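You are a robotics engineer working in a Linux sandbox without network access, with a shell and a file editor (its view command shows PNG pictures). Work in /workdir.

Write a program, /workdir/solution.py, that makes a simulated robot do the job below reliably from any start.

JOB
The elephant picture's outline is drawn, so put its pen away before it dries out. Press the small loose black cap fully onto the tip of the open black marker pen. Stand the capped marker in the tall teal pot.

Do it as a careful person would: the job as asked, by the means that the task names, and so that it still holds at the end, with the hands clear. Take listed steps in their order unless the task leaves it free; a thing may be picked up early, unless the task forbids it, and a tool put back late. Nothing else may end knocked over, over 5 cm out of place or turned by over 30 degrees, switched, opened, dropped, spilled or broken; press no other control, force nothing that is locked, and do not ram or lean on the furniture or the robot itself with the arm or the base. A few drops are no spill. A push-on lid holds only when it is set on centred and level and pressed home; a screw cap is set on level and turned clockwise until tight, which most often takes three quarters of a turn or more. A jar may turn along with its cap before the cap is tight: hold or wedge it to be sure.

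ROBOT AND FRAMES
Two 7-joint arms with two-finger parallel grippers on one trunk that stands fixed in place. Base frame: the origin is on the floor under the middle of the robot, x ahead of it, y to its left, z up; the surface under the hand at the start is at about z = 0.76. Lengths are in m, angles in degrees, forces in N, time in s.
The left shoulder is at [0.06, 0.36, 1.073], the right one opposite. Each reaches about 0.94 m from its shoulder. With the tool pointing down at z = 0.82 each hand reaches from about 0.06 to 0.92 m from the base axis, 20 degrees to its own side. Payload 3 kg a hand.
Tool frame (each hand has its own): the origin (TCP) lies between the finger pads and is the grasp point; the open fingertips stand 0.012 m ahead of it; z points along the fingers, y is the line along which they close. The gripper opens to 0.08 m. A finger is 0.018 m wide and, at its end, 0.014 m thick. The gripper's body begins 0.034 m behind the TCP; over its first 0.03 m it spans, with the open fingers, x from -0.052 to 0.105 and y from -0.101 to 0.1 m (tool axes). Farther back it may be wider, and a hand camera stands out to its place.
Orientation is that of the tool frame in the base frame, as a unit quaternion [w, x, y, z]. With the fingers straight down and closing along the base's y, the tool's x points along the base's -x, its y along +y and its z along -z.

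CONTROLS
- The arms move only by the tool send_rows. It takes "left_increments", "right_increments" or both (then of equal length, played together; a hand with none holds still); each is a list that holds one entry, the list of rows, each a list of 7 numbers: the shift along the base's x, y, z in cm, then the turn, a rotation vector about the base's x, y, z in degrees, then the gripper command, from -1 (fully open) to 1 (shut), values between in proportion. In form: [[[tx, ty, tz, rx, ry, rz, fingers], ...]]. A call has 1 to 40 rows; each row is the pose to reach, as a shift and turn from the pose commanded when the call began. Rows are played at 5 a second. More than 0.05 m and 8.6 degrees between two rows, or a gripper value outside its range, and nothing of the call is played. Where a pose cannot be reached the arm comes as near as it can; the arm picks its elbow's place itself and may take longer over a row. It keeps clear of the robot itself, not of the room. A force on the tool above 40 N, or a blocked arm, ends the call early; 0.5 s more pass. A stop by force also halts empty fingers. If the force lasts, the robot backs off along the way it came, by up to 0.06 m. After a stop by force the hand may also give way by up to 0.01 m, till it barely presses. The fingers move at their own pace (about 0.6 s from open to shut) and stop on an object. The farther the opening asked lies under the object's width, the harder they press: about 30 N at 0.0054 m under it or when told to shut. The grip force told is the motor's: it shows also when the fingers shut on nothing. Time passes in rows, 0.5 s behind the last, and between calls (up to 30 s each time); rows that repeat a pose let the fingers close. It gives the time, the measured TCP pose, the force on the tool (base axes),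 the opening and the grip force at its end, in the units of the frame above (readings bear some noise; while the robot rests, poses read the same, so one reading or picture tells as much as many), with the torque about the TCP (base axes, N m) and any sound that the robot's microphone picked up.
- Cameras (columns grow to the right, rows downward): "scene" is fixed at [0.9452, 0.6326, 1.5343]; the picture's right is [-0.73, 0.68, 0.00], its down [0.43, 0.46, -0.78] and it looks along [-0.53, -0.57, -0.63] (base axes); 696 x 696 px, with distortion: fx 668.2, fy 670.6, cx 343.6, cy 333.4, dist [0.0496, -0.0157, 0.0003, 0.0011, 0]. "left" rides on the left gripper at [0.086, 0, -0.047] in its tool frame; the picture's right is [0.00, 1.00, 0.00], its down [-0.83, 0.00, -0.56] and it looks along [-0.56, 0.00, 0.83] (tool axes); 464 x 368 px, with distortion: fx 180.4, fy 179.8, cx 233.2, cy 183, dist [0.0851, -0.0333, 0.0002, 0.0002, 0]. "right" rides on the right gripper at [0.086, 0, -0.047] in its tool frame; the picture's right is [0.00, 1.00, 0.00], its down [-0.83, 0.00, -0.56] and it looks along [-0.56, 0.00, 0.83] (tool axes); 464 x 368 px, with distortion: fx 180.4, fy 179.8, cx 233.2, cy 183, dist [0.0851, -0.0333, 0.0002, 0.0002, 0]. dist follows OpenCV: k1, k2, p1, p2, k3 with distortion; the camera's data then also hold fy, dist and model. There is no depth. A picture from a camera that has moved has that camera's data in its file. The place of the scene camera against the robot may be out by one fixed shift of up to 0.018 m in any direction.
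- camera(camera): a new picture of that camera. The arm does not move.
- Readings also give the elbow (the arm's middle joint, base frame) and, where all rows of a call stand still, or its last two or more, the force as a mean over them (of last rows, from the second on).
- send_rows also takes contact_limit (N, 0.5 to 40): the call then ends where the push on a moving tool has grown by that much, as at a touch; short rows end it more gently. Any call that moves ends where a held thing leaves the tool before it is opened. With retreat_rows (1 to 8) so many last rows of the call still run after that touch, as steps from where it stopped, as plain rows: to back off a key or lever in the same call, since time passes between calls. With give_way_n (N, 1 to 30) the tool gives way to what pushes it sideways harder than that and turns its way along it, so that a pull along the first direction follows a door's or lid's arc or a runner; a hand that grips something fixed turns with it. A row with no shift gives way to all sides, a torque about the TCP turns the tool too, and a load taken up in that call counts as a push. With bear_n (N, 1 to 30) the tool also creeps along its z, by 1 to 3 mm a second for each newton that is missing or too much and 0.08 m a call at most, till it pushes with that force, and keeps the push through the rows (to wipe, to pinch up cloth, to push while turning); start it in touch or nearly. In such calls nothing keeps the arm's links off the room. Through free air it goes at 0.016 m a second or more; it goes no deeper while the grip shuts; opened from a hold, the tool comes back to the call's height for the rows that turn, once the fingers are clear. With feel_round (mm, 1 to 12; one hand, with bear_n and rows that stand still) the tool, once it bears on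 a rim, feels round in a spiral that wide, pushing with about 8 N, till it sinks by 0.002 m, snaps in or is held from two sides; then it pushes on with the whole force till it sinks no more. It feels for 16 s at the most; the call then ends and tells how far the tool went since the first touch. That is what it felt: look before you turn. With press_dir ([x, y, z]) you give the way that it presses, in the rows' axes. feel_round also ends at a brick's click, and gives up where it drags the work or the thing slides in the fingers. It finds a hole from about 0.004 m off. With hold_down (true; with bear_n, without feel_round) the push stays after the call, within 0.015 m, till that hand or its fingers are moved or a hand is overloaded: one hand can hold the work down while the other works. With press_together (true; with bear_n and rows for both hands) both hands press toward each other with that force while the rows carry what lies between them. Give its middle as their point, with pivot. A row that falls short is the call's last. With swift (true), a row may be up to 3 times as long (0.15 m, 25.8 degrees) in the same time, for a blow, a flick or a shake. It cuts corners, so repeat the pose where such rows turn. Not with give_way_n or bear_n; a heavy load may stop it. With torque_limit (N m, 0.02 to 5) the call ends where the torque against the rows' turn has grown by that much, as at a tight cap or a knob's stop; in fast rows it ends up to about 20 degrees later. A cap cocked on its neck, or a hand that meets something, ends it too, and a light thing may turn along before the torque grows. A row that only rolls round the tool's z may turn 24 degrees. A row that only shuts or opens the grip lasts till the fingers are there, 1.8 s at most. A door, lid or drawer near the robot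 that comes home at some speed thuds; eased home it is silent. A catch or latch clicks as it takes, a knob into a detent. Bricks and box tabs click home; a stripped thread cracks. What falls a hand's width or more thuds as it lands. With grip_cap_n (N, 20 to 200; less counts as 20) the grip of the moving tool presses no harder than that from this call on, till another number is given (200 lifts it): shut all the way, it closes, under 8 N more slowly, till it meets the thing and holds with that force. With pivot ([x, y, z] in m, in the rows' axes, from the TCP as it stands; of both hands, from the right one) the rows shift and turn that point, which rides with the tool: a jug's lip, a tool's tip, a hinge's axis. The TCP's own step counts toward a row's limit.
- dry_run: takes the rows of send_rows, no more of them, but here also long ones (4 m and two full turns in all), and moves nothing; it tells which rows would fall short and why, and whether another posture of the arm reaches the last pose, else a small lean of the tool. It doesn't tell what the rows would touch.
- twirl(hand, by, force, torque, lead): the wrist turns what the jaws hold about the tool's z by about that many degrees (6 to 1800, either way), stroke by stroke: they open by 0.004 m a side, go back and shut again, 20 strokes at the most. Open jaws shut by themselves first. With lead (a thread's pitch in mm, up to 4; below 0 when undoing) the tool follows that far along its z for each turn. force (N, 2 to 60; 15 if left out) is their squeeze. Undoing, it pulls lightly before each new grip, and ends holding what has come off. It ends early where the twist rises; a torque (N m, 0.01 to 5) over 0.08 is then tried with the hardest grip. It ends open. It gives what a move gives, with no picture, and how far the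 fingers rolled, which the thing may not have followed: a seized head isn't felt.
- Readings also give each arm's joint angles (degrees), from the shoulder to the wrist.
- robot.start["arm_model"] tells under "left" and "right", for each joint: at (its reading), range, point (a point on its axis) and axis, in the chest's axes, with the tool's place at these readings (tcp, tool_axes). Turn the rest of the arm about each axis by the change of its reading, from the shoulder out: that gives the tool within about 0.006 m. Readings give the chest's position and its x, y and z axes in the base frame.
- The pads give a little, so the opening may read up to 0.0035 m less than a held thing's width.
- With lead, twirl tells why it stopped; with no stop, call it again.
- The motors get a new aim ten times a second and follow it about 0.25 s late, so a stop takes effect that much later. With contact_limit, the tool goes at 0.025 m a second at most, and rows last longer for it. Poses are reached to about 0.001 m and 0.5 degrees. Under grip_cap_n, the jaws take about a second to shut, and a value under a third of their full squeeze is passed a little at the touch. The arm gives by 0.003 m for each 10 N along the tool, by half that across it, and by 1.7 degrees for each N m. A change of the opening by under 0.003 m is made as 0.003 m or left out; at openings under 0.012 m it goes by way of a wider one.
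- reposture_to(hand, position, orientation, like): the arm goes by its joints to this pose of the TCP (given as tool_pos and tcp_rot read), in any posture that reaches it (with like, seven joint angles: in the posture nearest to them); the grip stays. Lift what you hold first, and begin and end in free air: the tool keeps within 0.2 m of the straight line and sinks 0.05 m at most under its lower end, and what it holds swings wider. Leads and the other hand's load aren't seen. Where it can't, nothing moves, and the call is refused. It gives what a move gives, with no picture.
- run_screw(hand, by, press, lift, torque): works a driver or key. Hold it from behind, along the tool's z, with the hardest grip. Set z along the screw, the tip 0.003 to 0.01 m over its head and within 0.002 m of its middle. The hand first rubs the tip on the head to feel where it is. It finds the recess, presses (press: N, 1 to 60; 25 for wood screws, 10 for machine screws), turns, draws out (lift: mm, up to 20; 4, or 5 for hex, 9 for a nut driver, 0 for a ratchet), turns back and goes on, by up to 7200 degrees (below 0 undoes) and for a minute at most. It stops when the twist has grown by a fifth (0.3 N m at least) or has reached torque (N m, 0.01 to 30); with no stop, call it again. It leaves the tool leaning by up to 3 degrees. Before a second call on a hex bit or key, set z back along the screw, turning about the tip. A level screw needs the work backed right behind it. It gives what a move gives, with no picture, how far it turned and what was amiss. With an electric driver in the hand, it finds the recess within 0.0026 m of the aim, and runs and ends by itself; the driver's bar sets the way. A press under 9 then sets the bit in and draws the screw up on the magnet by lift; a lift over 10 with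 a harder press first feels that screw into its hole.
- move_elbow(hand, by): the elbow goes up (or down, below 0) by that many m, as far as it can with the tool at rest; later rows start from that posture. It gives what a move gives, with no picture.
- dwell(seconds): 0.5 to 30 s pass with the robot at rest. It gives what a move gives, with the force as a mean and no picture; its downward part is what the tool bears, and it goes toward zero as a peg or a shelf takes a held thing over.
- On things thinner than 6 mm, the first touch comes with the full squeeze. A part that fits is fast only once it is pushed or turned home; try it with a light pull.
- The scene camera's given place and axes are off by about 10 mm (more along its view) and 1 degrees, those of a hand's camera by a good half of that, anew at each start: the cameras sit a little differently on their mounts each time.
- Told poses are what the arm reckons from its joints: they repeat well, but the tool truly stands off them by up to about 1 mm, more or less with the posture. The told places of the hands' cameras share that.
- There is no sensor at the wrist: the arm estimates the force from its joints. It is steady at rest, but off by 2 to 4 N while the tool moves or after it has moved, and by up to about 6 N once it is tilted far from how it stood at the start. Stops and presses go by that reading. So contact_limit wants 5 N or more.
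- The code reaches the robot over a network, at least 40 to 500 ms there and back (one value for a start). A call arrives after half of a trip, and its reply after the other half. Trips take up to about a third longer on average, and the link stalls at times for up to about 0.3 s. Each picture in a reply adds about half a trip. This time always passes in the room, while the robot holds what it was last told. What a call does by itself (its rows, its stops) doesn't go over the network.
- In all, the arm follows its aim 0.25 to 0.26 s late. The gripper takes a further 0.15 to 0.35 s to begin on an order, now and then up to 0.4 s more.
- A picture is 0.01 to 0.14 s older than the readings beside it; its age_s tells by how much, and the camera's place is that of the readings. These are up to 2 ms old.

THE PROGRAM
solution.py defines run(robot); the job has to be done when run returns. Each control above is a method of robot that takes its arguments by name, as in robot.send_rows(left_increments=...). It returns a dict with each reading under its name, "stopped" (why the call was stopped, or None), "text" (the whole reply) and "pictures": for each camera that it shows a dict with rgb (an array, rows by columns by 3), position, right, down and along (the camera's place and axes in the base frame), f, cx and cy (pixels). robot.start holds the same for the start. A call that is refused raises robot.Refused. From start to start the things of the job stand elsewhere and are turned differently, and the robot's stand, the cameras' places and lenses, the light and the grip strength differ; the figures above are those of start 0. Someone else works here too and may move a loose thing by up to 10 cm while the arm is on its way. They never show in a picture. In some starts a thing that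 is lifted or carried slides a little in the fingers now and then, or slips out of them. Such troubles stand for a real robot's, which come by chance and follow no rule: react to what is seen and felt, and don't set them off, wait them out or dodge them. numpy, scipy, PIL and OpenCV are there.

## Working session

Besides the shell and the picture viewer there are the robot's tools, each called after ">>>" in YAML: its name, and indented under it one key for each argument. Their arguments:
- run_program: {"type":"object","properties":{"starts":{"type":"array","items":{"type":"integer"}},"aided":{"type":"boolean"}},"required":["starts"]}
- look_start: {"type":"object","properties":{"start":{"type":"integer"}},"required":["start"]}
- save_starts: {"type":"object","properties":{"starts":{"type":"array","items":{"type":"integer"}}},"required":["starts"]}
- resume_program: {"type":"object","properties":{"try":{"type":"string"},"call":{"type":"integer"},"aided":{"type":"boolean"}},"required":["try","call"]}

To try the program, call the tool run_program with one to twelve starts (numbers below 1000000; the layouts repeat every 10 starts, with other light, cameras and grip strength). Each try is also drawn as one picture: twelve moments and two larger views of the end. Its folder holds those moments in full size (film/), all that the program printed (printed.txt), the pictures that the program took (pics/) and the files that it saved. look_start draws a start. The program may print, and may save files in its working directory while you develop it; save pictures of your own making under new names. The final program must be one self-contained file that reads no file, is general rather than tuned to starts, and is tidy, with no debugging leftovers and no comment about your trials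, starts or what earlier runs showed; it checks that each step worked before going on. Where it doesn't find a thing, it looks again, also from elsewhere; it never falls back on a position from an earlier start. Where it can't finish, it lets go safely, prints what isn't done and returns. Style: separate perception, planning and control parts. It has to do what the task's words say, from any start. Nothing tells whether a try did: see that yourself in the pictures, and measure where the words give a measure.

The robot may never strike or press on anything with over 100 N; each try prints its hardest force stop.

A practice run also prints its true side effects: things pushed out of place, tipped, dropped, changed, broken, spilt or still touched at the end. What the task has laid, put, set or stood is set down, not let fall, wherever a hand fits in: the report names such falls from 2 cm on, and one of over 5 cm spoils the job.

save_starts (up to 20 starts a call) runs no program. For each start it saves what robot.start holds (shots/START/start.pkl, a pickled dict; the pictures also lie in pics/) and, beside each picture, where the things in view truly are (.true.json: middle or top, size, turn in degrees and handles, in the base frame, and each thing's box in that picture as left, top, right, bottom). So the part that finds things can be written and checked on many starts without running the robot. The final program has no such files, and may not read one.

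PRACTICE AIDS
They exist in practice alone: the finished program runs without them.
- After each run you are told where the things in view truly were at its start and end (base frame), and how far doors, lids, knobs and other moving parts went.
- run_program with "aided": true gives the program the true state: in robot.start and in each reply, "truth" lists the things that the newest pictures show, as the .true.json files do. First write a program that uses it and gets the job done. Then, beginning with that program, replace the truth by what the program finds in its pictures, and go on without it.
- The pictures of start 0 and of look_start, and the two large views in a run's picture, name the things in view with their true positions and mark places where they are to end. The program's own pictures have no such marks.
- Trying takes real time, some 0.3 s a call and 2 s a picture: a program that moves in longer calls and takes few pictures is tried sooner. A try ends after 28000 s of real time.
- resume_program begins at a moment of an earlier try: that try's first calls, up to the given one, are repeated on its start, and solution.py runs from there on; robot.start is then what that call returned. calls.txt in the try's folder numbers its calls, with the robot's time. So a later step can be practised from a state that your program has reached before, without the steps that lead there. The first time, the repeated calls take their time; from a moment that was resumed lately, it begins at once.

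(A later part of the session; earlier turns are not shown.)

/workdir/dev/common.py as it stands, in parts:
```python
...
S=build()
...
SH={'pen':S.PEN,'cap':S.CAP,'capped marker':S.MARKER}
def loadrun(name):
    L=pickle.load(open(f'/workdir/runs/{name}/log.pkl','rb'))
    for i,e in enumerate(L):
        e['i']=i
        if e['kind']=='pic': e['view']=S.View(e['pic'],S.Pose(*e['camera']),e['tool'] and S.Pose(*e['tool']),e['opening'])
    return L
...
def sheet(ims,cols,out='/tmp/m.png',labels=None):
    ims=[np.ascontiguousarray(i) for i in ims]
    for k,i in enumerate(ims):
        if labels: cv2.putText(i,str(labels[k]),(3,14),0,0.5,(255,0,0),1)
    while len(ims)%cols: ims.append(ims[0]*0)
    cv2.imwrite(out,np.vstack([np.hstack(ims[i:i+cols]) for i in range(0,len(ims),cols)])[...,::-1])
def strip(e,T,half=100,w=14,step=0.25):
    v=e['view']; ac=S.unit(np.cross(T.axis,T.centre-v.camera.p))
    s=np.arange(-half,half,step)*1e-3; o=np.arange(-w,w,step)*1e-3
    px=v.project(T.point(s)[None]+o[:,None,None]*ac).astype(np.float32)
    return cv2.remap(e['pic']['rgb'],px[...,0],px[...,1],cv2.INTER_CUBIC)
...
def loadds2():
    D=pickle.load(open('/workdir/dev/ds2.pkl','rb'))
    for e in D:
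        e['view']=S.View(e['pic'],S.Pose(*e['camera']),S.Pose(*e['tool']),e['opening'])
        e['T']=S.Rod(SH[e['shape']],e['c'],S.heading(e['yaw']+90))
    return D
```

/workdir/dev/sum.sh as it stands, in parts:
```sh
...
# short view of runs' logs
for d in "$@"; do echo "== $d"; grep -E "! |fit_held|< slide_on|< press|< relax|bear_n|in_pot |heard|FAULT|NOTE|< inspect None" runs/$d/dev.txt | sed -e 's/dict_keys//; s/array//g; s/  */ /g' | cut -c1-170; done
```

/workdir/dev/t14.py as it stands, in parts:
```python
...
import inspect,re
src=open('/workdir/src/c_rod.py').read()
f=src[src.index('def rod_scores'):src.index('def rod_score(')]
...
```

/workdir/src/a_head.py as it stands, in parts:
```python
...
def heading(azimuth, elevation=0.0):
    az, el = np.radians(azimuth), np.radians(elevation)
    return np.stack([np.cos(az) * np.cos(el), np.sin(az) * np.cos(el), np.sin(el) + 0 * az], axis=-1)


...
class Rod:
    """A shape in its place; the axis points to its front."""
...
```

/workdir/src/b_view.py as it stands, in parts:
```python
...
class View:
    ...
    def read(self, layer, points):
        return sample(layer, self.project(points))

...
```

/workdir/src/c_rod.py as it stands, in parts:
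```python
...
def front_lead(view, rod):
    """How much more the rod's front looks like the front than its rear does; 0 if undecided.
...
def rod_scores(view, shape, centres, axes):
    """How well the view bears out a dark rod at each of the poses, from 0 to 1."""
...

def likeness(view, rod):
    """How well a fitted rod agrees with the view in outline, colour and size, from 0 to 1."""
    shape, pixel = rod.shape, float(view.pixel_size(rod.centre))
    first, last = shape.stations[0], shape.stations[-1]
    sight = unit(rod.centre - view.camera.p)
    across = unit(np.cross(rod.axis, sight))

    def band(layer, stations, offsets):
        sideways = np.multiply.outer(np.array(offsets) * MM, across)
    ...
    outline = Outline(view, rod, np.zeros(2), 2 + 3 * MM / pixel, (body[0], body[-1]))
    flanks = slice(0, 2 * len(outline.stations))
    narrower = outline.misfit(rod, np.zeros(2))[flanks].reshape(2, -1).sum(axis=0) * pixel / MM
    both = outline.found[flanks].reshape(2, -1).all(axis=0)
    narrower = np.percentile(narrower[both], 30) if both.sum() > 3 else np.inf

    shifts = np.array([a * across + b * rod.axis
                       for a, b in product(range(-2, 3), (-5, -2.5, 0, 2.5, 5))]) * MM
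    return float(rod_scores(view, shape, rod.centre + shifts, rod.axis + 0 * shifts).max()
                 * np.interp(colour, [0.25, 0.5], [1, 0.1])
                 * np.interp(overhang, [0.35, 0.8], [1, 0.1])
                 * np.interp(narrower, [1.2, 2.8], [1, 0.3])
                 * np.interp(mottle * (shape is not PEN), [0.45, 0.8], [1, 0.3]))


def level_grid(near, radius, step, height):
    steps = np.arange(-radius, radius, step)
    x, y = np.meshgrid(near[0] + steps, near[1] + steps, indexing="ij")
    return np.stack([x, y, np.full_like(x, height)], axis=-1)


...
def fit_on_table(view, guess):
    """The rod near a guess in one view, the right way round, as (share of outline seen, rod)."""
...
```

>>> run_program:
  starts: [912047,950011,950016,950017,950018,950019,950020,950022]
  aided: true

```text
start 912047: the program ran to its end; ended at 435 s after 272 calls; force stops 0; side effects: none; picture: runs/045_start912047/film.png
truly, at the start (base frame, m): marker pen middle [0.793, -0.08, 0.765], turned 75.0 degrees; brush pot middle [0.458, 0.314, 0.81], turned 173.0 degrees; marker cap middle [0.62, -0.039, 0.781], turned -90.0 degrees; flat paintbrush middle [0.718, -0.304, 0.767], turned 45.0 degrees; tape roll middle [0.68, -0.387, 0.763], turned 96.0 degrees; elephant picture middle [0.781, -0.221, 0.762], turned -107.0 degrees; blank board middle [0.73, 0.36, 0.762], turned -97.0 degrees; paint jar middle [0.807, -0.127, 0.779], turned -118.0 degrees; marker cap middle [0.692, 0.484, 0.766], turned 85.0 degrees; marker cap middle [0.682, 0.51, 0.766], turned 92.0 degrees; paint jar lid middle [0.822, -0.177, 0.77], turned -90.0 degrees; pencil middle [0.784, -0.392, 0.763], turned -14.0 degrees; blue marker pen middle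 [0.745, 0.48, 0.766], turned 85.0 degrees
truly, at the end (base frame, m): marker pen middle [0.502, -0.011, 0.766], turned -133.0 degrees; brush pot middle [0.458, 0.314, 0.81], turned 173.0 degrees; marker cap middle [0.542, -0.046, 0.766], turned -133.0 degrees; stick-on mirror middle [0.691, 0.075, 0.762], turned -90.0 degrees; stick-on mirror middle [0.682, 0.118, 0.762], turned -90.0 degrees; backing card middle [0.7, 0.1, 0.76], turned -78.0 degrees; stick-on mirror middle [0.718, 0.081, 0.762], turned -90.0 degrees; stick-on mirror middle [0.709, 0.124, 0.762], turned -90.0 degrees; blank board middle [0.73, 0.36, 0.762], turned -97.0 degrees; paint jar middle [0.807, -0.127, 0.779], turned -118.0 degrees; elephant picture middle [0.781, -0.221, 0.762], turned -107.0 degrees; paint jar lid middle [0.822, -0.177, 0.77], turned -90.0 degrees; flat paintbrush middle [0.718, -0.304, 0.767], turned 45.0 degrees; flower picture middle [0.875, 0.145, 0.762], turned -84.0 degrees; tape roll middle [0.68, -0.387, 0.763], turned 96.0 degrees; paint jar lid middle [0.929, 0.0, 0.795], turned -115.0 degrees
Trying again: the cap slipped out of the fingers.
setback the capped marker is no longer where it was
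setback the capped marker is no longer where it was
setback the capped marker is no longer where it was
setback the capped marker is no longer where it was
ended KeyError(None)

start 950011: the program ran to its end; ended at 114 s after 74 calls; force stops 0; side effects: none; picture: runs/045_start950011/film.png
truly, at the start (base frame, m): marker pen middle [0.743, -0.13, 0.765], turned 75.0 degrees; brush pot middle [0.516, 0.341, 0.81], turned 19.0 degrees; blank board middle [0.68, 0.31, 0.762], turned -97.0 degrees; stick-on mirror middle [0.632, 0.068, 0.762], turned -90.0 degrees; stick-on mirror middle [0.659, 0.074, 0.762], turned -90.0 degrees; backing card middle [0.65, 0.05, 0.76], turned -78.0 degrees; marker cap middle [0.642, 0.434, 0.766], turned 85.0 degrees; stick-on mirror middle [0.641, 0.025, 0.762], turned -90.0 degrees; stick-on mirror middle [0.668, 0.031, 0.762], turned -90.0 degrees; blue marker pen middle [0.695, 0.43, 0.766], turned 85.0 degrees; marker cap middle [0.632, 0.46, 0.766], turned 92.0 degrees; marker cap middle [0.57, -0.089, 0.781], turned -90.0 degrees; red marker pen middle [0.685, 0.462, 0.766], turned 92.0 degrees; flower picture middle [0.825, 0.095, 0.762], turned -84.0 degrees
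truly, at the end (base frame, m): marker pen middle [0.561, 0.126, 0.765], turned 173.0 degrees; brush pot middle [0.516, 0.341, 0.81], turned 19.0 degrees; stick-on mirror middle [0.632, 0.068, 0.762], turned -90.0 degrees; stick-on mirror middle [0.659, 0.074, 0.762], turned -90.0 degrees; backing card middle [0.65, 0.05, 0.76], turned -78.0 degrees; stick-on mirror middle [0.641, 0.025, 0.762], turned -90.0 degrees; stick-on mirror middle [0.668, 0.031, 0.762], turned -90.0 degrees; blank board middle [0.68, 0.31, 0.762], turned -97.0 degrees; marker cap middle [0.57, -0.089, 0.781], turned -90.0 degrees; flower picture middle [0.825, 0.095, 0.762], turned -84.0 degrees; marker cap middle [0.632, 0.46, 0.766], turned 92.0 degrees; marker cap middle [0.642, 0.434, 0.766], turned 85.0 degrees; red marker pen middle [0.685, 0.462, 0.766], turned 92.0 degrees; blue marker pen middle [0.695, 0.43, 0.766], turned 85.0 degrees; paint jar lid middle [0.879, -0.05, 0.795], turned -115.0 degrees; paint jar middle [0.879, -0.05, 0.779], turned -115.0 degrees
setback the pen is no longer where it was
setback the pen is no longer where it was
setback the pen is no longer where it was
setback the pen is no longer where it was
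ended KeyError(None)

start 950016: the program ran to its end; ended at 502 s after 298 calls; force stops 0; side effects: none; picture: runs/045_start950016/film.png
truly, at the start (base frame, m): marker pen middle [0.693, -0.129, 0.765], turned 75.0 degrees; brush pot middle [0.423, 0.087, 0.81], turned 177.0 degrees; stick-on mirror middle [0.582, 0.069, 0.762], turned -90.0 degrees; stick-on mirror middle [0.609, 0.074, 0.762], turned -90.0 degrees; backing card middle [0.6, 0.05, 0.76], turned -78.0 degrees; stick-on mirror middle [0.591, 0.026, 0.762], turned -90.0 degrees; stick-on mirror middle [0.618, 0.031, 0.762], turned -90.0 degrees; blank board middle [0.63, 0.31, 0.762], turned -97.0 degrees; marker cap middle [0.52, -0.089, 0.781], turned -90.0 degrees; flower picture middle [0.775, 0.095, 0.762], turned -84.0 degrees; flat paintbrush middle [0.618, -0.353, 0.767], turned 45.0 degrees; tape roll middle [0.58, -0.437, 0.763], turned 96.0 degrees; elephant picture middle [0.681, -0.271, 0.762], turned -107.0 degrees; paint jar lid middle [0.829, -0.05, 0.795], turned -115.0 degrees; paint jar middle [0.708, -0.177, 0.779], turned -118.0 degrees; paint jar lid middle [0.722, -0.227, 0.77], turned -90.0 degrees
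truly, at the end (base frame, m): marker pen middle [0.424, -0.225, 0.766], turned 179.0 degrees; brush pot middle [0.423, 0.087, 0.81], turned 177.0 degrees; marker cap middle [0.423, -0.278, 0.765], turned -1.0 degrees; marker cap middle [0.592, 0.434, 0.766], turned 85.0 degrees; marker cap middle [0.582, 0.46, 0.766], turned 92.0 degrees; flat paintbrush middle [0.618, -0.353, 0.767], turned 45.0 degrees; red marker pen middle [0.635, 0.462, 0.766], turned 92.0 degrees; blue marker pen middle [0.645, 0.43, 0.766], turned 85.0 degrees; elephant picture middle [0.681, -0.271, 0.762], turned -107.0 degrees; blank board middle [0.63, 0.31, 0.762], turned -97.0 degrees; paint jar middle [0.708, -0.177, 0.779], turned -118.0 degrees; tape roll middle [0.58, -0.437, 0.763], turned 96.0 degrees; stick-on mirror middle [0.591, 0.026, 0.762], turned -90.0 degrees; paint jar lid middle [0.722, -0.227, 0.77], turned -90.0 degrees; stick-on mirror middle [0.618, 0.031, 0.762], turned -90.0 degrees; backing card middle [0.6, 0.05, 0.76], turned -78.0 degrees
truly, parts that move: dryer switch slides from 0 (shut) to 16 (open) mm: -0 at the start, -0 to -0 on the way, -0 at the end

start 950017: the program ran to its end; ended at 536 s after 335 calls; force stops 0; side effects: black marker on the floor; black marker/cap on the floor; picture: runs/045_start950017/film.png
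truly, at the start (base frame, m): marker pen middle [0.793, -0.08, 0.765], turned 75.0 degrees; brush pot middle [0.458, 0.314, 0.81], turned 173.0 degrees; flat paintbrush middle [0.718, -0.304, 0.767], turned 45.0 degrees; marker cap middle [0.62, -0.039, 0.781], turned -90.0 degrees; tape roll middle [0.68, -0.387, 0.763], turned 96.0 degrees; elephant picture middle [0.781, -0.221, 0.762], turned -107.0 degrees; paint jar middle [0.807, -0.127, 0.779], turned -118.0 degrees; stick-on mirror middle [0.682, 0.118, 0.762], turned -90.0 degrees; paint jar lid middle [0.822, -0.177, 0.77], turned -90.0 degrees; stick-on mirror middle [0.709, 0.124, 0.762], turned -90.0 degrees; pencil middle [0.784, -0.392, 0.763], turned -14.0 degrees; backing card middle [0.7, 0.1, 0.76], turned -78.0 degrees; stick-on mirror middle [0.691, 0.075, 0.762], turned -90.0 degrees; blank board middle [0.73, 0.36, 0.762], turned -97.0 degrees; stick-on mirror middle [0.718, 0.081, 0.762], turned -90.0 degrees; eraser middle [0.67, -0.5, 0.766], turned -65.0 degrees
truly, at the end (base frame, m): brush pot middle [0.458, 0.314, 0.81], turned 173.0 degrees; stick-on mirror middle [0.718, 0.081, 0.762], turned -90.0 degrees; stick-on mirror middle [0.709, 0.124, 0.762], turned -90.0 degrees; backing card middle [0.7, 0.1, 0.76], turned -78.0 degrees; stick-on mirror middle [0.691, 0.075, 0.762], turned -90.0 degrees; stick-on mirror middle [0.682, 0.118, 0.762], turned -90.0 degrees; tape roll middle [0.68, -0.387, 0.763], turned 96.0 degrees; eraser middle [0.67, -0.5, 0.766], turned -65.0 degrees; flower picture middle [0.875, 0.145, 0.762], turned -84.0 degrees; paint jar lid middle [0.929, 0.0, 0.795], turned -115.0 degrees; flat paintbrush middle [0.718, -0.304, 0.767], turned 45.0 degrees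; paint jar middle [0.929, 0.0, 0.779], turned -115.0 degrees; pencil middle [0.784, -0.392, 0.763], turned -14.0 degrees; paint jar middle [0.807, -0.127, 0.779], turned -118.0 degrees; paint jar lid middle [0.938, -0.062, 0.795], turned -78.0 degrees; mixing cup middle [0.8, -0.445, 0.776], turned -90.0 degrees
truly, parts that move: dryer switch slides from 0 (shut) to 16 (open) mm: -0 at the start, -0 to -0 on the way, -0 at the end; painting turntable turns from 0 (shut) to 360 (open) degrees: 0 at the start, 0 to 0 on the way, 0 at the end
Trying again: the cap slipped out of the fingers.
Trying again: the cap slipped out of the fingers.
ended GiveUp('the capped marker is nowhere to be seen')

start 950018: the program ran to its end; ended at 509 s after 249 calls; force stops 0; side effects: none; picture: runs/045_start950018/film.png
truly, at the start (base frame, m): marker pen middle [0.693, -0.18, 0.765], turned 75.0 degrees; brush pot middle [0.406, 0.256, 0.81], turned 4.0 degrees; blank board middle [0.63, 0.26, 0.762], turned -97.0 degrees; marker cap middle [0.592, 0.384, 0.766], turned 85.0 degrees; blue marker pen middle [0.645, 0.38, 0.766], turned 85.0 degrees; marker cap middle [0.582, 0.41, 0.766], turned 92.0 degrees; red marker pen middle [0.635, 0.412, 0.766], turned 92.0 degrees; stick-on mirror middle [0.609, 0.024, 0.762], turned -90.0 degrees; stick-on mirror middle [0.582, 0.018, 0.762], turned -90.0 degrees; paint jar middle [0.707, -0.227, 0.779], turned -118.0 degrees; elephant picture middle [0.681, -0.321, 0.762], turned -107.0 degrees; flat paintbrush middle [0.618, -0.404, 0.767], turned 45.0 degrees; paint jar lid middle [0.722, -0.277, 0.77], turned -90.0 degrees; backing card middle [0.6, 0.0, 0.76], turned -78.0 degrees; marker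 cap middle [0.52, -0.139, 0.781], turned -90.0 degrees; painting turntable middle [0.9, 0.28, 0.813], turned to 0.0 degrees (shut 0.0, open 360.0)
truly, at the end (base frame, m): marker pen middle [0.472, -0.071, 0.766], turned -44.0 degrees; brush pot middle [0.406, 0.256, 0.81], turned 4.0 degrees; marker cap middle [0.509, -0.033, 0.766], turned -44.0 degrees; stick-on mirror middle [0.591, -0.025, 0.762], turned -90.0 degrees; stick-on mirror middle [0.582, 0.019, 0.762], turned -90.0 degrees; backing card middle [0.6, 0.0, 0.76], turned -78.0 degrees; stick-on mirror middle [0.618, -0.019, 0.762], turned -90.0 degrees; stick-on mirror middle [0.609, 0.024, 0.762], turned -90.0 degrees; paint jar middle [0.707, -0.227, 0.779], turned -118.0 degrees; elephant picture middle [0.681, -0.321, 0.762], turned -107.0 degrees; paint jar lid middle [0.722, -0.277, 0.77], turned -90.0 degrees; flower picture middle [0.776, 0.045, 0.762], turned -84.0 degrees; flat paintbrush middle [0.618, -0.404, 0.767], turned 45.0 degrees; paint jar lid middle [0.829, -0.1, 0.795], turned -115.0 degrees; paint jar middle [0.829, -0.1, 0.779], turned -115.0 degrees; paint jar lid middle [0.838, -0.162, 0.795], turned -78.0 degrees
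truly, parts that move: painting turntable turns from 0 (shut) to 360 (open) degrees: 0 at the start, 0 to 0 on the way, 0 at the end
setback the capped marker is no longer where it was
setback the capped marker is no longer where it was
setback the capped marker is no longer where it was
setback the capped marker is no longer where it was
ended KeyError(None)

start 950019: the program ran to its end; ended at 543 s after 331 calls; force stops 0; side effects: none; picture: runs/045_start950019/film.png
truly, at the start (base frame, m): marker pen middle [0.793, -0.18, 0.765], turned 75.0 degrees; brush pot middle [0.497, 0.032, 0.81], turned -135.0 degrees
truly, at the end (base frame, m): marker pen middle [0.446, -0.294, 0.766], turned 49.0 degrees; brush pot middle [0.497, 0.032, 0.81], turned -135.0 degrees; marker cap middle [0.485, -0.33, 0.765], turned 49.0 degrees; flat paintbrush middle [0.718, -0.404, 0.767], turned 45.0 degrees; tape roll middle [0.68, -0.487, 0.763], turned 96.0 degrees; elephant picture middle [0.781, -0.321, 0.762], turned -107.0 degrees; stick-on mirror middle [0.691, -0.025, 0.762], turned -90.0 degrees; paint jar middle [0.807, -0.227, 0.779], turned -118.0 degrees; stick-on mirror middle [0.718, -0.019, 0.762], turned -90.0 degrees; backing card middle [0.7, 0.0, 0.76], turned -78.0 degrees; paint jar lid middle [0.822, -0.277, 0.77], turned -90.0 degrees; stick-on mirror middle [0.682, 0.018, 0.762], turned -90.0 degrees; eraser middle [0.67, -0.6, 0.766], turned -65.0 degrees; pencil middle [0.784, -0.492, 0.763], turned -14.0 degrees; stick-on mirror middle [0.709, 0.024, 0.762], turned -90.0 degrees
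Trying again: the cap slipped out of the fingers.
setback the capped marker slipped out of the fingers

start 950020: the program ran to its end; ended at 402 s after 238 calls; force stops 0; side effects: none; picture: runs/045_start950020/film.png
truly, at the start (base frame, m): marker pen middle [0.743, -0.08, 0.765], turned 75.0 degrees; brush pot middle [0.413, 0.37, 0.81], turned -8.0 degrees; blank board middle [0.68, 0.36, 0.762], turned -97.0 degrees; marker cap middle [0.642, 0.484, 0.766], turned 85.0 degrees; marker cap middle [0.632, 0.51, 0.766], turned 92.0 degrees; blue marker pen middle [0.695, 0.48, 0.766], turned 85.0 degrees; red marker pen middle [0.685, 0.512, 0.766], turned 92.0 degrees; stick-on mirror middle [0.632, 0.118, 0.762], turned -90.0 degrees; stick-on mirror middle [0.659, 0.124, 0.762], turned -90.0 degrees; backing card middle [0.65, 0.1, 0.76], turned -78.0 degrees; paint jar middle [0.757, -0.127, 0.779], turned -118.0 degrees; marker cap middle [0.57, -0.039, 0.781], turned -90.0 degrees; stick-on mirror middle [0.641, 0.075, 0.762], turned -90.0 degrees; paint jar lid middle [0.772, -0.177, 0.77], turned -90.0 degrees; stick-on mirror middle [0.668, 0.081, 0.762], turned -90.0 degrees; elephant picture middle [0.731, -0.221, 0.762], turned -107.0 degrees
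truly, at the end (base frame, m): marker pen middle [0.47, 0.009, 0.766], turned 141.0 degrees; brush pot middle [0.413, 0.37, 0.81], turned -8.0 degrees; marker cap middle [0.501, 0.051, 0.766], turned -38.0 degrees; stick-on mirror middle [0.641, 0.075, 0.762], turned -90.0 degrees; stick-on mirror middle [0.632, 0.118, 0.762], turned -90.0 degrees; backing card middle [0.65, 0.1, 0.76], turned -78.0 degrees; stick-on mirror middle [0.668, 0.081, 0.762], turned -90.0 degrees; stick-on mirror middle [0.659, 0.124, 0.762], turned -90.0 degrees; blank board middle [0.68, 0.36, 0.762], turned -97.0 degrees; paint jar middle [0.757, -0.127, 0.779], turned -118.0 degrees; blue marker pen middle [0.695, 0.48, 0.766], turned 85.0 degrees; red marker pen middle [0.685, 0.512, 0.766], turned 92.0 degrees; elephant picture middle [0.731, -0.221, 0.762], turned -107.0 degrees; paint jar lid middle [0.772, -0.177, 0.77], turned -90.0 degrees; flower picture middle [0.825, 0.145, 0.762], turned -84.0 degrees; flat paintbrush middle [0.668, -0.304, 0.767], turned 45.0 degrees
truly, parts that move: dryer switch slides from 0 (shut) to 16 (open) mm: -0 at the start, -0 to -0 on the way, -0 at the end
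setback the capped marker is no longer where it was
setback the capped marker is no longer where it was
setback the capped marker is no longer where it was
setback the capped marker is no longer where it was
ended KeyError(None)

start 950022: the program ran to its end; ended at 582 s after 342 calls; force stops 0; side effects: none; picture: runs/045_start950022/film.png
truly, at the start (base frame, m): marker pen middle [0.793, -0.08, 0.765], turned 75.0 degrees; brush pot middle [0.527, 0.212, 0.81], turned -18.0 degrees; marker cap middle [0.62, -0.039, 0.781], turned -90.0 degrees; flat paintbrush middle [0.718, -0.304, 0.767], turned 45.0 degrees; elephant picture middle [0.781, -0.221, 0.762], turned -107.0 degrees; paint jar middle [0.807, -0.127, 0.779], turned -118.0 degrees; paint jar lid middle [0.822, -0.177, 0.77], turned -90.0 degrees; blank board middle [0.73, 0.36, 0.762], turned -97.0 degrees; tape roll middle [0.68, -0.387, 0.763], turned 96.0 degrees; marker cap middle [0.692, 0.484, 0.766], turned 85.0 degrees; marker cap middle [0.682, 0.51, 0.766], turned 92.0 degrees; stick-on mirror middle [0.682, 0.118, 0.762], turned -90.0 degrees; blue marker pen middle [0.745, 0.48, 0.766], turned 85.0 degrees; pencil middle [0.784, -0.392, 0.763], turned -14.0 degrees; stick-on mirror middle [0.709, 0.124, 0.762], turned -90.0 degrees; paint jar lid middle [0.929, -0.186, 0.795], turned -104.0 degrees
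truly, at the end (base frame, m): marker pen middle [0.418, -0.047, 0.766], turned -62.0 degrees; brush pot middle [0.527, 0.212, 0.81], turned -18.0 degrees; marker cap middle [0.465, -0.023, 0.765], turned 118.0 degrees; stick-on mirror middle [0.691, 0.076, 0.762], turned -90.0 degrees; stick-on mirror middle [0.682, 0.119, 0.762], turned -90.0 degrees; backing card middle [0.7, 0.1, 0.76], turned -78.0 degrees; stick-on mirror middle [0.718, 0.081, 0.762], turned -90.0 degrees; blank board middle [0.73, 0.36, 0.762], turned -97.0 degrees; stick-on mirror middle [0.709, 0.124, 0.762], turned -90.0 degrees; blue marker pen middle [0.745, 0.48, 0.766], turned 85.0 degrees; paint jar middle [0.807, -0.127, 0.779], turned -118.0 degrees; elephant picture middle [0.781, -0.221, 0.762], turned -107.0 degrees; flat paintbrush middle [0.718, -0.304, 0.767], turned 45.0 degrees; paint jar lid middle [0.822, -0.177, 0.77], turned -90.0 degrees
truly, parts that move: dryer switch slides from 0 (shut) to 16 (open) mm: -0 at the start, -0 to -0 on the way, -0 at the end
setback the pen is no longer where it was
```

```bash
cd /workdir; for r in 045_start912047 045_start950011 045_start950018 045_start950020; do echo == $r; tail -n 22 runs/$r/dev.txt | grep -v " pot " | sed -e 's/dict_keys//; s/array//g; s/  */ /g' | cut -c1-150 | tail -12; done
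cd dev; cat > t1.py <<'EOF'
from common import *
ims=[];lab=[]
for r in '045_start912047 045_start950011 045_start950018 045_start950020'.split():
    L=loadrun(r); E=[e for e in L if e['kind']=='pic'][-3:]
    for e in E: ims.append(e['pic']['rgb'].copy()); lab.append(f"{r[9:]} {e['i']} {e['who'][-3:]}")
sheet(ims,3,labels=lab)
EOF
python3 t1.py
```

```text
== 045_start912047
[397.8] > inspect capped marker [500.9 -12.2 764.5]
[404.1] < inspect capped marker [500.5 -12.4 764.5] ax [ 43. -37.9 -0.2]
[404.1] > hover
[410.2] ! hover: the capped marker is no longer where it was
[410.2] > inspect capped marker [500.5 -12.4 764.5]
[416.6] < inspect capped marker [500.7 -12.2 764.5] ax [ 42.9 -38. -0.2]
[416.6] > hover
[422.7] ! hover: the capped marker is no longer where it was
[422.7] > inspect capped marker [500.7 -12.2 764.5]
[428.9] < inspect capped marker [500.7 -12.4 764.5] ax [ 43. -37.9 -0.2]
[428.9] > hover
[435.0] ! hover: the capped marker is no longer where it was
== 045_start950011
[77.5] > inspect pen [560.3 126. 764.9]
[83.1] < inspect pen [560.2 126.2 764.9] ax [ -7.2 -56.8 0. ]
[83.1] > hover
[89.5] ! hover: the pen is no longer where it was
[89.5] > inspect pen [560.2 126.2 764.9]
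[95.0] < inspect pen [560.3 126.2 765.1] ax [ -7.2 -56.8 0. ]
[95.0] > hover
[101.4] ! hover: the pen is no longer where it was
[101.4] > inspect pen [560.3 126.2 765.1]
[107.3] < inspect pen [560. 126.1 764.8] ax [ -7.2 -56.8 0. ]
[107.3] > hover
[113.7] ! hover: the pen is no longer where it was
== 045_start950018
[436.0] > inspect capped marker [472.1 -70.8 764.8]
[447.1] < inspect capped marker [471.9 -70.8 764.8] ax [40.1 40.9 -0.2]
[447.1] > hover
[460.1] ! hover: the capped marker is no longer where it was
[460.1] > inspect capped marker [471.9 -70.8 764.8]
[471.3] < inspect capped marker [472.1 -71. 764.8] ax [40.2 40.9 -0.2]
[471.3] > hover
[484.3] ! hover: the capped marker is no longer where it was
[484.3] > inspect capped marker [472.1 -71. 764.8]
[495.6] < inspect capped marker [472.3 -70.9 764.8] ax [40.2 40.8 -0.2]
[495.6] > hover
[508.4] ! hover: the capped marker is no longer where it was
== 045_start950020
[345.7] > inspect capped marker [475.9 15.2 764.9]
[359.2] < inspect capped marker [475.9 15.1 764.8] ax [-36.1 -44.5 -0. ]
[359.2] > hover
[364.2] ! hover: the capped marker is no longer where it was
[364.2] > inspect capped marker [475.9 15.1 764.8]
[368.7] < inspect capped marker [470.2 8.7 765.5] ax [35.6 44.9 -0.1]
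[368.7] > hover
[377.2] ! hover: the capped marker is no longer where it was
[377.2] > inspect capped marker [470.2 8.7 765.5]
[396.3] < inspect capped marker [475.8 14.9 764.8] ax [-36.1 -44.5 -0. ]
[396.3] > hover
[401.3] ! hover: the capped marker is no longer where it was
```

View /tmp/m.png

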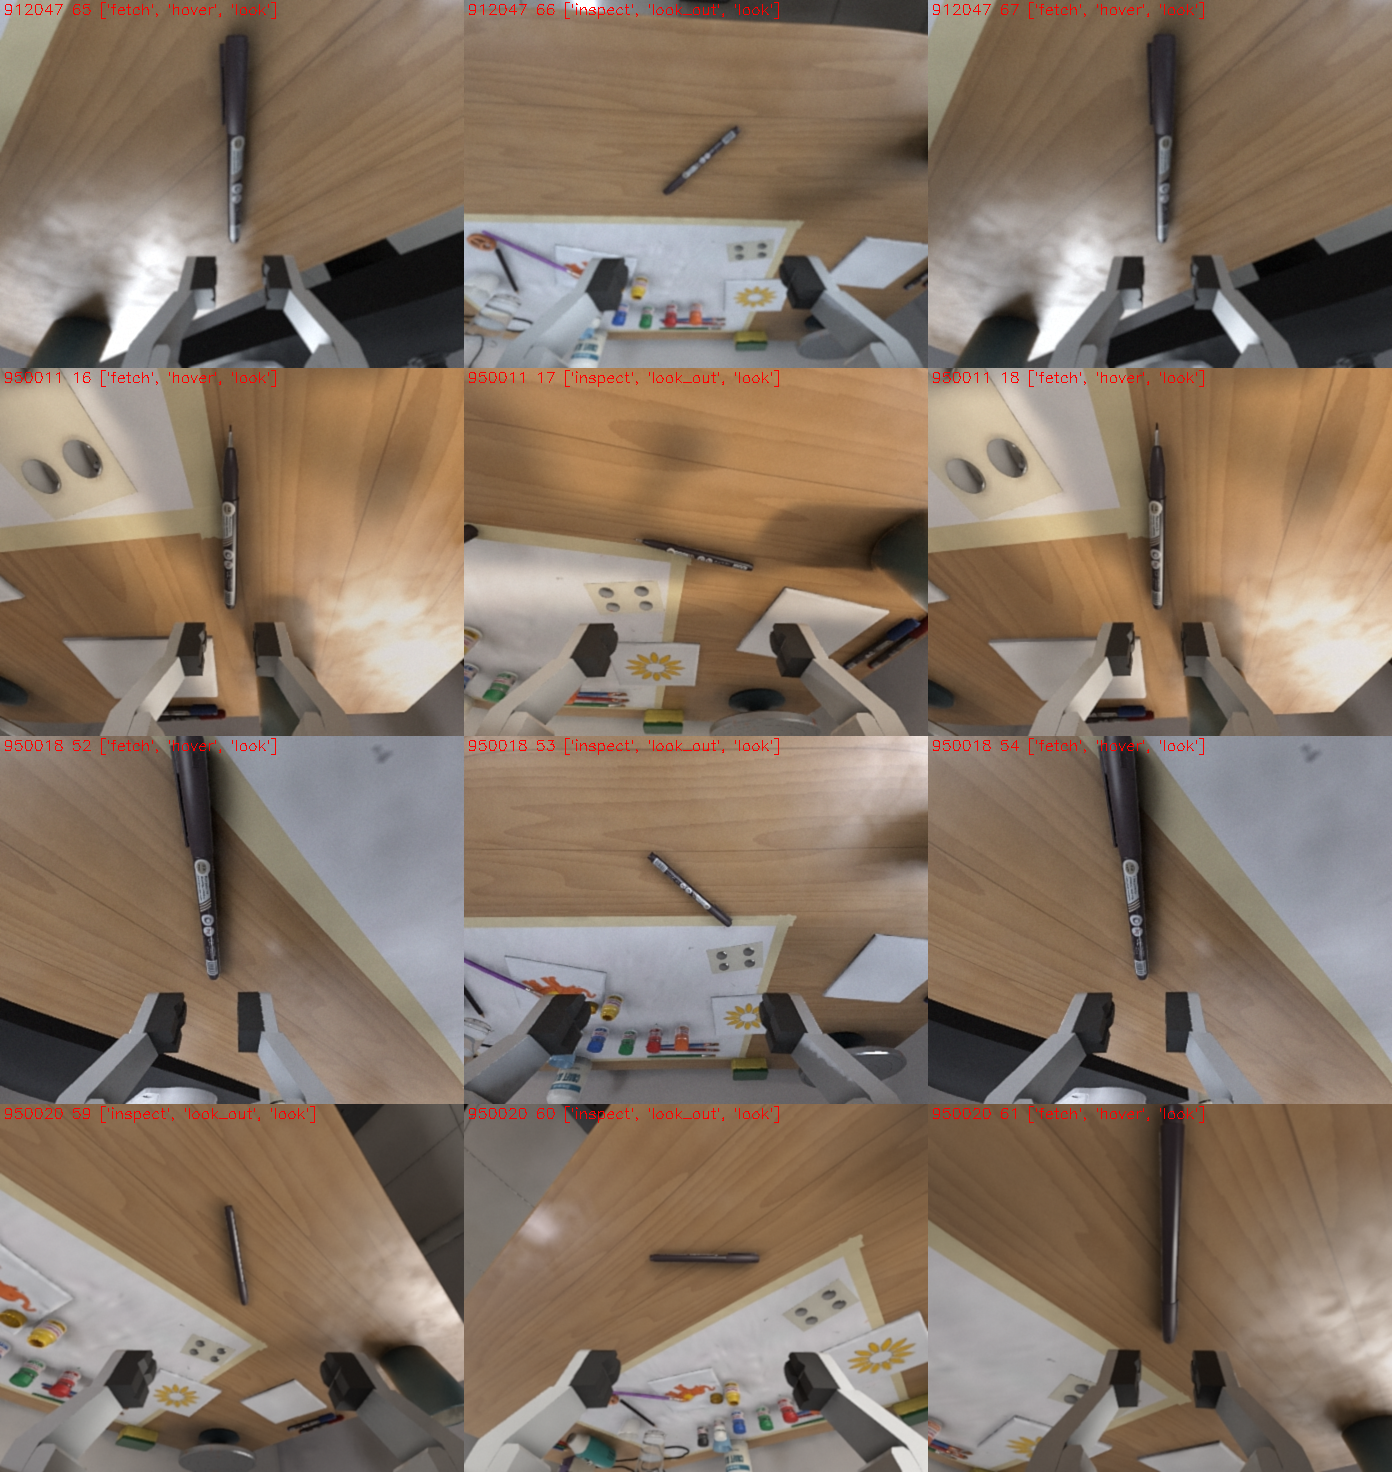

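```bash
cd /workdir/dev; cat > ds2.py <<'EOF'
# lying pen / marker views with truth -> ds2.pkl
from common import *
import collections
D=[]
for r in sorted(glob.glob('/workdir/runs/04[4-9]_*')):
    r=r.split('/')[-1]
    try: L=loadrun(r)
    except FileNotFoundError: continue
    seen=[]
    for e in L:
        if e['kind']!='pic' or 'tag' not in e or not e['truth']: continue
        t=[t for t in e['truth'] if t['name']=='marker pen']
        if not t or t[0]['tilt']<86 or t[0]['centre'][2]>0.7685: continue
        t=t[0]; c=np.array(t['centre']); key=np.r_[c,e['camera'][0]]
        if any(np.linalg.norm(key-k)<0.006 for k in seen): continue
        seen.append(key)
        D.append(dict(run=r,i=e['i'],tag=e['tag'][0],shape=e['tag'][1],cam=e['cam'],pic=e['pic'],camera=e['camera'],tool=e['tool'],opening=e['opening'],c=c,yaw=t['yaw'],view=e['view'],caps=[np.array(u['centre']) for u in e['truth'] if u['name']=='marker cap']))
G=collections.defaultdict(list)
for e in D: G[e['run'],e['shape'],round(e['yaw']/4),tuple((e['c'][:2]*100).round())].append(e)
for g,(k,E) in enumerate(G.items()):
    ax=S.heading(E[0]['yaw']+90); caps=[c-e['c'] for e in E for c in e['caps'] if abs(np.linalg.norm(c-e['c'])-0.053)<0.004]
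    if k[1]!='pen' and caps: sign=np.sign(caps[0]@ax)
    else:
        votes=[S.fit_on_table(e['view'],S.Rod(SH[k[1]],e['c'],ax)) for e in E]
        v=sum(s*(r.axis@ax) for s,r in votes); sign=np.sign(v)
        if abs(v)<0.6*sum(s for s,r in votes): print('unsure',k,v)
    for e in E: e['yaw']+=0 if sign>0 else 180; e['g']=g
for e in D: del e['view']
pickle.dump(D,open('ds2.pkl','wb')); print(len(D),len(G))
EOF
python3 ds2.py; time python3 ev2.py v
```

```text
unsure ('044_start950002', 'pen', 2, (np.float64(58.0), np.float64(-37.0))) 2.0112281299551062
unsure ('044_start950002', 'pen', -30, (np.float64(48.0), np.float64(-28.0))) 1.6936498642904114
unsure ('045_start950018', 'pen', 8, (np.float64(67.0), np.float64(6.0))) -3.1111013547122686
unsure ('045_start950022', 'pen', -19, (np.float64(52.0), np.float64(-30.0))) 1.7120728266081953
345 66
view pen 119 miss 11 q pct [0.11 0.51 0.78] aside [0.82 2.66 3.57] along [0.81 1.65 3.93] ang [ 1.28 10.42] flipped 3 false max 0.85
view capped marker 94 miss 18 q pct [0.   0.2  0.81] aside [ 0.9   2.46 10.87] along [0.7  1.75 2.84] ang [1.53 8.78] flipped 11 false max 0.3
hover pen 40 miss 0 q pct [0.43 0.55 0.78] aside [0.6  1.57 2.29] along [0.67 2.55 9.85] ang [0.98 7.58] flipped 4 false max 0.0
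hover capped marker 33 miss 4 q pct [0.14 0.3  0.71] aside [0.77 2.22 5.97] along [1.03 3.06 4.53] ang [0.9  1.62] flipped 11 false max 0.0
down pen 36 miss 0 q pct [0.45 0.74 0.82] aside [0.74 1.97 4.95] along [0.57 1.61 2.82] ang [1.74 7.81] flipped 0 false max 0.0
down capped marker 23 miss 0 q pct [0.48 0.7  0.91] aside [0.71 1.73 2.2 ] along [1.69 5.06 8.11] ang [1.32 3.22] flipped 0 false max 0.0
912047 down pen [ 9.    0.5   0.5   4.95 -0.47  4.01  1.    0.  ]
912047 hover pen [12.    0.53  0.86 -0.3  -9.85  7.58  0.    0.  ]
912047 view pen [14.    0.61  0.79  3.06  0.17  1.3   1.    0.02]
912047 view pen [15.    0.18  0.64  1.58 -1.56  0.82  1.    0.06]
950003 view pen [50.    0.37  0.77  0.16  0.49  0.51  1.    0.13]
950003 view pen [51.    0.51  0.54  3.57 -0.3   0.29  1.    0.15]
950003 view cap [64.    0.2   0.66 -2.76 -0.24  1.48  1.    0.22]
950003 view cap [65.    0.82  0.85  1.32  0.85  0.38  0.    0.03]
950003 view cap [68.    0.76  0.84 -0.34 -1.27  0.94  0.    0.18]
950003 view cap [69.    0.85  0.86 -0.46 -0.6   1.    0.    0.11]
950003 hover cap [70.    0.81  0.81  0.27 -0.29  0.9   0.    0.  ]
950005 view cap [91.    0.78  0.85 -0.13  0.2   1.73  0.    0.01]
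950005 hover cap [94.    0.74  0.74 -1.76 -2.17  0.21  0.    0.  ]
950005 view cap [102.     0.2    0.39  10.87   1.47   8.78   0.     0.06]
950005 hover cap [107.     0.92   0.92  -1.85  -0.68   0.24   0.     0.  ]
912047 view pen [122.     0.14   0.47   2.92   0.8    0.63   0.     0.  ]
912047 view pen [123.     0.6    0.65  -3.04   0.52   1.61   1.     0.24]
912047 view cap [127.     0.45   0.73   0.16   1.13   0.33   1.     0.  ]
912047 view cap [130.     0.21   0.58  -2.98   0.37   3.78   1.     0.  ]
912047 hover cap [137.     0.28   0.61  -5.97  -0.03   1.16   1.     0.  ]
950011 view pen [139.     0.11   0.61   3.17  -1.55   0.18   0.     0.  ]
950016 view pen [143.     0.38   0.58  -3.54   0.6    2.89   1.     0.01]
950016 view pen [144.     0.17   0.55  -1.     1.04   3.11   1.     0.13]
950017 view pen [181.     0.91   0.91   0.48  -1.04   0.23   1.     0.51]
950017 view pen [182.     0.82   0.82   1.42  -0.47   0.24   1.     0.46]
950017 view pen [187.     0.33   0.62  -2.27   0.61   2.45   1.     0.16]
950017 view pen [189.     0.45   0.61  -0.36  -1.48   1.     1.     0.16]
950017 view cap [204.     0.46   0.68  -1.16   0.98   0.44   1.     0.08]
950017 view cap [206.     0.32   0.58  -2.8   -1.2    4.07   1.     0.  ]
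950017 view cap [209   0   0  99  99  99   0   0]
950017 view cap [210   0   0  99  99  99   0   0]
950017 view cap [211   0   0  99  99  99   0   0]
950017 view cap [212   0   0  99  99  99   0   0]
950018 view pen [214.     0.42   0.76  -1.01   1.58   0.52   1.     0.07]
950018 down pen [218.     0.45   0.45  -3.6    1.68   2.91   1.     0.  ]
950018 view pen [220.     0.71   0.89  -0.25   1.79   0.11   0.     0.07]
950018 hover pen [223.     0.5    0.78   0.65   1.37   0.43   0.     0.  ]
950018 hover pen [224.     0.72   0.82   0.43  -2.86   0.32   0.     0.  ]
950018 hover cap [236.     0.23   0.79  -0.79   4.53   0.18   1.     0.  ]
950019 view pen [238.     0.19   0.62  -3.09  -2.06   3.24   1.     0.17]
950019 view pen [243.     0.81   0.81  -0.58  -0.19   0.16   1.     0.59]
950019 view pen [248.     0.44   0.54   3.47   3.93   0.34   1.     0.1 ]
950019 hover cap [263.     0.66   0.78  -1.14  -4.29   0.25   0.     0.  ]
950019 hover cap [269.     0.44   0.78   2.35  -0.95   0.39   0.     0.  ]
950019 hover cap [270.     0.75   0.75   2.29  -0.61   0.38   0.     0.  ]
950019 hover cap [272.     0.48   0.85   0.31  -1.56   0.54   0.     0.  ]
950019 view cap [274.     0.86   0.94   0.85   0.84   0.41   0.     0.01]
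950020 view pen [280.     0.71   0.71   0.54  -0.86   0.09   1.     0.85]
950020 view cap [296.     0.12   0.58  -5.78   0.36   0.7    0.     0.  ]
950020 view cap [297.     0.39   0.67  -3.53   0.74   2.19   0.     0.12]
950020 view cap [298.     0.16   0.61  -4.35   0.31   2.55   0.     0.23]
950020 view cap [299.     0.79   0.86   0.55   0.3    0.12   0.     0.09]
950020 hover cap [300.     0.14   0.81  -4.05  -2.1    0.09   1.     0.  ]
950020 hover cap [301.     0.14   0.64   0.73  -0.64   0.25   0.     0.  ]
950022 hover pen [315.     0.43   0.61   0.7    0.34   0.24   0.     0.  ]
950022 view cap [319.     0.17   0.72  -1.5    0.44   0.15   1.     0.05]
950022 view cap [321.     0.86   0.86   0.74   0.77   0.42   0.     0.02]
950022 hover cap [322.     0.53   0.79   0.64   0.97   0.4    0.     0.  ]
950022 view cap [326.     0.16   0.69  -1.45   0.67   0.11   1.     0.05]
950022 view cap [327.     0.26   0.9   -0.82  -0.41   0.3    1.     0.08]
950022 hover cap [329.     0.68   0.81   0.26   0.81   0.41   0.     0.  ]
950022 view cap [339.     0.2    0.71  -2.44   1.64   1.75   1.     0.26]
950022 view cap [340.     0.22   0.78  -0.92   0.65   0.27   1.     0.03]
950022 hover cap [342.     0.7    0.84   1.42   1.48   0.63   0.     0.  ]
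real	1m26.830s
user	2m26.207s
sys	0m19.126s
```

```bash
cd /workdir/dev; cat > show2.py <<'EOF'
from common import *
import t1p
D=loadds2(); ims=[]; lab=[]
for k in map(int,sys.argv[1:]):
    e=D[k]; v,T=e['view'],e['T']
    s,r=S.fit_on_table(v,T)
    p=S.parts(v,T)
    ims.append(strip(e,T,half=86,w=15,step=0.4)); lab.append(f"{k} {e['tag'][0]} {e['shape'][:3]}")
    print(k,e['tag'],'from true:',round(s,2),round(S.likeness(v,r),2),int(r.axis@T.axis>0),'lead',round(S.front_lead(v,T),2),{k:round(float(x),2) for k,x in S.parts(v,r).items()})
sheet(ims,3,labels=lab)
EOF
cat > t1p.py <<'EOF'
from common import *
src=open('/workdir/src/c_rod.py').read()
f=src[src.index('def likeness'):src.index('def level_grid')]
f=f[:f.index('    return float(rod_scores')]+"    return dict(score=rod_scores(view, shape, rod.centre + shifts, rod.axis + 0 * shifts).max(),colour=colour,overhang=overhang,narrower=narrower,mottle=mottle)\n"
exec(f.replace('def likeness','def parts'),S.__dict__)
EOF
python3 show2.py 12 15 50 122 139 143 144 187 189 214 220 223 224 238 248 315 64 65 70 91 94 102 107 127 130 137 204 206 209 236 263 269 270 274 296 298 300 301 319 322 326 327 329 339 340
```

```text
12 hover from true: 0.88 0.87 1 lead 1.28 {'score': 0.87, 'colour': 0.12, 'overhang': 0.06, 'narrower': -0.37, 'mottle': 0.35}
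15 view from true: 0.64 0.28 1 lead 0.4 {'score': 0.94, 'colour': 0.1, 'overhang': -0.0, 'narrower': 3.51, 'mottle': 0.22}
50 view from true: 0.77 0.48 1 lead 0.76 {'score': 1.0, 'colour': 0.02, 'overhang': 0.19, 'narrower': 2.4, 'mottle': 0.1}
122 view from true: 0.49 0.31 0 lead -0.14 {'score': 0.42, 'colour': 0.09, 'overhang': 0.25, 'narrower': 1.82, 'mottle': 0.32}
139 view from true: 0.6 0.18 0 lead 0.37 {'score': 0.29, 'colour': -0.03, 'overhang': 0.54, 'narrower': -1.97, 'mottle': 0.43}
143 view from true: 0.58 0.69 1 lead 1.26 {'score': 0.69, 'colour': 0.07, 'overhang': 0.01, 'narrower': -3.54, 'mottle': 0.62}
144 view from true: 0.53 0.3 1 lead 0.41 {'score': 1.0, 'colour': 0.06, 'overhang': 0.12, 'narrower': 3.12, 'mottle': 0.54}
187 view from true: 0.62 0.53 1 lead 0.42 {'score': 1.0, 'colour': 0.04, 'overhang': 0.19, 'narrower': 2.28, 'mottle': 0.14}
189 view from true: 0.62 0.74 1 lead 1.4 {'score': 0.74, 'colour': 0.01, 'overhang': 0.15, 'narrower': -3.06, 'mottle': 0.25}
214 view from true: 0.76 0.55 1 lead 0.31 {'score': 1.0, 'colour': 0.12, 'overhang': 0.12, 'narrower': 2.22, 'mottle': 0.07}
220 view from true: 0.88 0.79 0 lead -0.24 {'score': 0.79, 'colour': 0.12, 'overhang': 0.18, 'narrower': -1.02, 'mottle': 0.08}
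223 hover from true: 0.79 0.51 0 lead -0.37 {'score': 0.98, 'colour': 0.14, 'overhang': 0.59, 'narrower': -0.3, 'mottle': 0.33}
224 hover from true: 0.82 0.8 0 lead 0.13 {'score': 1.0, 'colour': 0.13, 'overhang': 0.45, 'narrower': -0.17, 'mottle': 0.22}
238 view from true: 0.62 0.3 1 lead 0.82 {'score': 1.0, 'colour': -0.03, 'overhang': 0.03, 'narrower': 3.3, 'mottle': 0.35}
248 view from true: 0.53 0.81 1 lead 0.52 {'score': 0.81, 'colour': -0.03, 'overhang': 0.07, 'narrower': 0.72, 'mottle': 0.41}
315 hover from true: 0.62 0.72 0 lead -0.12 {'score': 0.82, 'colour': 0.16, 'overhang': 0.42, 'narrower': -0.22, 'mottle': 0.8}
64 view from true: 0.65 0.3 1 lead 0.31 {'score': 1.0, 'colour': 0.01, 'overhang': 0.04, 'narrower': 2.79, 'mottle': 0.08}
65 view from true: 0.79 0.91 0 lead -0.16 {'score': 0.91, 'colour': 0.02, 'overhang': 0.06, 'narrower': -2.07, 'mottle': 0.14}
70 hover from true: 0.81 1.0 0 lead -0.46 {'score': 1.0, 'colour': 0.05, 'overhang': -0.12, 'narrower': -0.31, 'mottle': 0.08}
91 view from true: 0.85 0.92 0 lead -0.37 {'score': 0.92, 'colour': 0.04, 'overhang': 0.01, 'narrower': -0.99, 'mottle': 0.1}
94 hover from true: 0.74 1.0 0 lead -0.19 {'score': 1.0, 'colour': 0.05, 'overhang': -0.01, 'narrower': 1.0, 'mottle': 0.07}
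102 view from true: 0.62 0.24 1 lead 0.1 {'score': 0.8, 'colour': 0.03, 'overhang': 0.03, 'narrower': 2.87, 'mottle': 0.18}
107 hover from true: 0.9 1.0 0 lead -0.64 {'score': 1.0, 'colour': 0.05, 'overhang': 0.07, 'narrower': -0.61, 'mottle': 0.13}
127 view from true: 0.73 0.61 1 lead 0.05 {'score': 0.61, 'colour': 0.13, 'overhang': 0.07, 'narrower': -1.99, 'mottle': 0.17}
130 view from true: 0.73 0.51 1 lead 0.45 {'score': 0.51, 'colour': 0.09, 'overhang': 0.1, 'narrower': -2.94, 'mottle': 0.26}
137 hover from true: 0.65 0.46 1 lead 1.75 {'score': 0.47, 'colour': 0.1, 'overhang': 0.37, 'narrower': 0.44, 'mottle': 0.13}
204 view from true: 0.68 0.67 1 lead 0.83 {'score': 0.78, 'colour': 0.04, 'overhang': 0.02, 'narrower': 1.52, 'mottle': 0.32}
206 view from true: 0.65 0.65 1 lead 0.81 {'score': 0.65, 'colour': 0.03, 'overhang': 0.1, 'narrower': -3.63, 'mottle': 0.31}
209 view from true: 0.04 0.0 1 lead -0.71 {'score': 0.0, 'colour': -0.0, 'overhang': 0.03, 'narrower': inf, 'mottle': 0.07}
236 hover from true: 0.53 0.67 1 lead 0.13 {'score': 0.67, 'colour': 0.11, 'overhang': 0.03, 'narrower': -1.71, 'mottle': 0.3}
263 hover from true: 0.78 0.85 0 lead -0.52 {'score': 0.85, 'colour': 0.01, 'overhang': 0.01, 'narrower': -3.69, 'mottle': 0.22}
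269 hover from true: 0.78 0.56 0 lead -0.12 {'score': 0.84, 'colour': -0.01, 'overhang': 0.02, 'narrower': -1.61, 'mottle': 0.62}
270 hover from true: 0.76 1.0 0 lead -0.14 {'score': 1.0, 'colour': 0.02, 'overhang': 0.11, 'narrower': -1.33, 'mottle': 0.26}
274 view from true: 0.94 0.91 0 lead -0.0 {'score': 0.91, 'colour': -0.0, 'overhang': 0.03, 'narrower': -0.73, 'mottle': 0.22}
296 view from true: 0.9 0.22 1 lead -0.1 {'score': 0.73, 'colour': 0.02, 'overhang': -0.03, 'narrower': 4.06, 'mottle': 0.16}
298 view from true: 0.58 0.26 0 lead 0.13 {'score': 0.88, 'colour': 0.02, 'overhang': 0.03, 'narrower': 2.8, 'mottle': 0.29}
300 hover from true: 0.97 0.1 1 lead -0.11 {'score': 0.45, 'colour': 0.07, 'overhang': 0.53, 'narrower': 2.71, 'mottle': 0.19}
301 hover from true: 0.7 0.17 0 lead -0.31 {'score': 0.32, 'colour': 0.07, 'overhang': 0.59, 'narrower': -0.18, 'mottle': 0.05}
319 view from true: 0.71 0.23 1 lead 0.23 {'score': 0.78, 'colour': 0.16, 'overhang': 0.04, 'narrower': 3.21, 'mottle': 0.09}
322 hover from true: 0.78 0.66 0 lead -0.21 {'score': 0.66, 'colour': 0.17, 'overhang': 0.1, 'narrower': -4.84, 'mottle': 0.07}
326 view from true: 0.69 0.23 1 lead 0.13 {'score': 0.74, 'colour': 0.16, 'overhang': 0.0, 'narrower': 2.76, 'mottle': 0.13}
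327 view from true: 0.9 0.29 1 lead 0.2 {'score': 0.96, 'colour': 0.15, 'overhang': -0.02, 'narrower': 3.25, 'mottle': 0.17}
329 hover from true: 0.81 0.85 0 lead -0.73 {'score': 0.85, 'colour': 0.17, 'overhang': 0.19, 'narrower': -1.25, 'mottle': 0.03}
339 view from true: 0.72 0.28 1 lead 0.3 {'score': 0.77, 'colour': 0.16, 'overhang': 0.06, 'narrower': 2.65, 'mottle': 0.08}
340 view from true: 0.78 0.28 1 lead 0.33 {'score': 0.93, 'colour': 0.16, 'overhang': 0.06, 'narrower': 3.33, 'mottle': 0.15}
```

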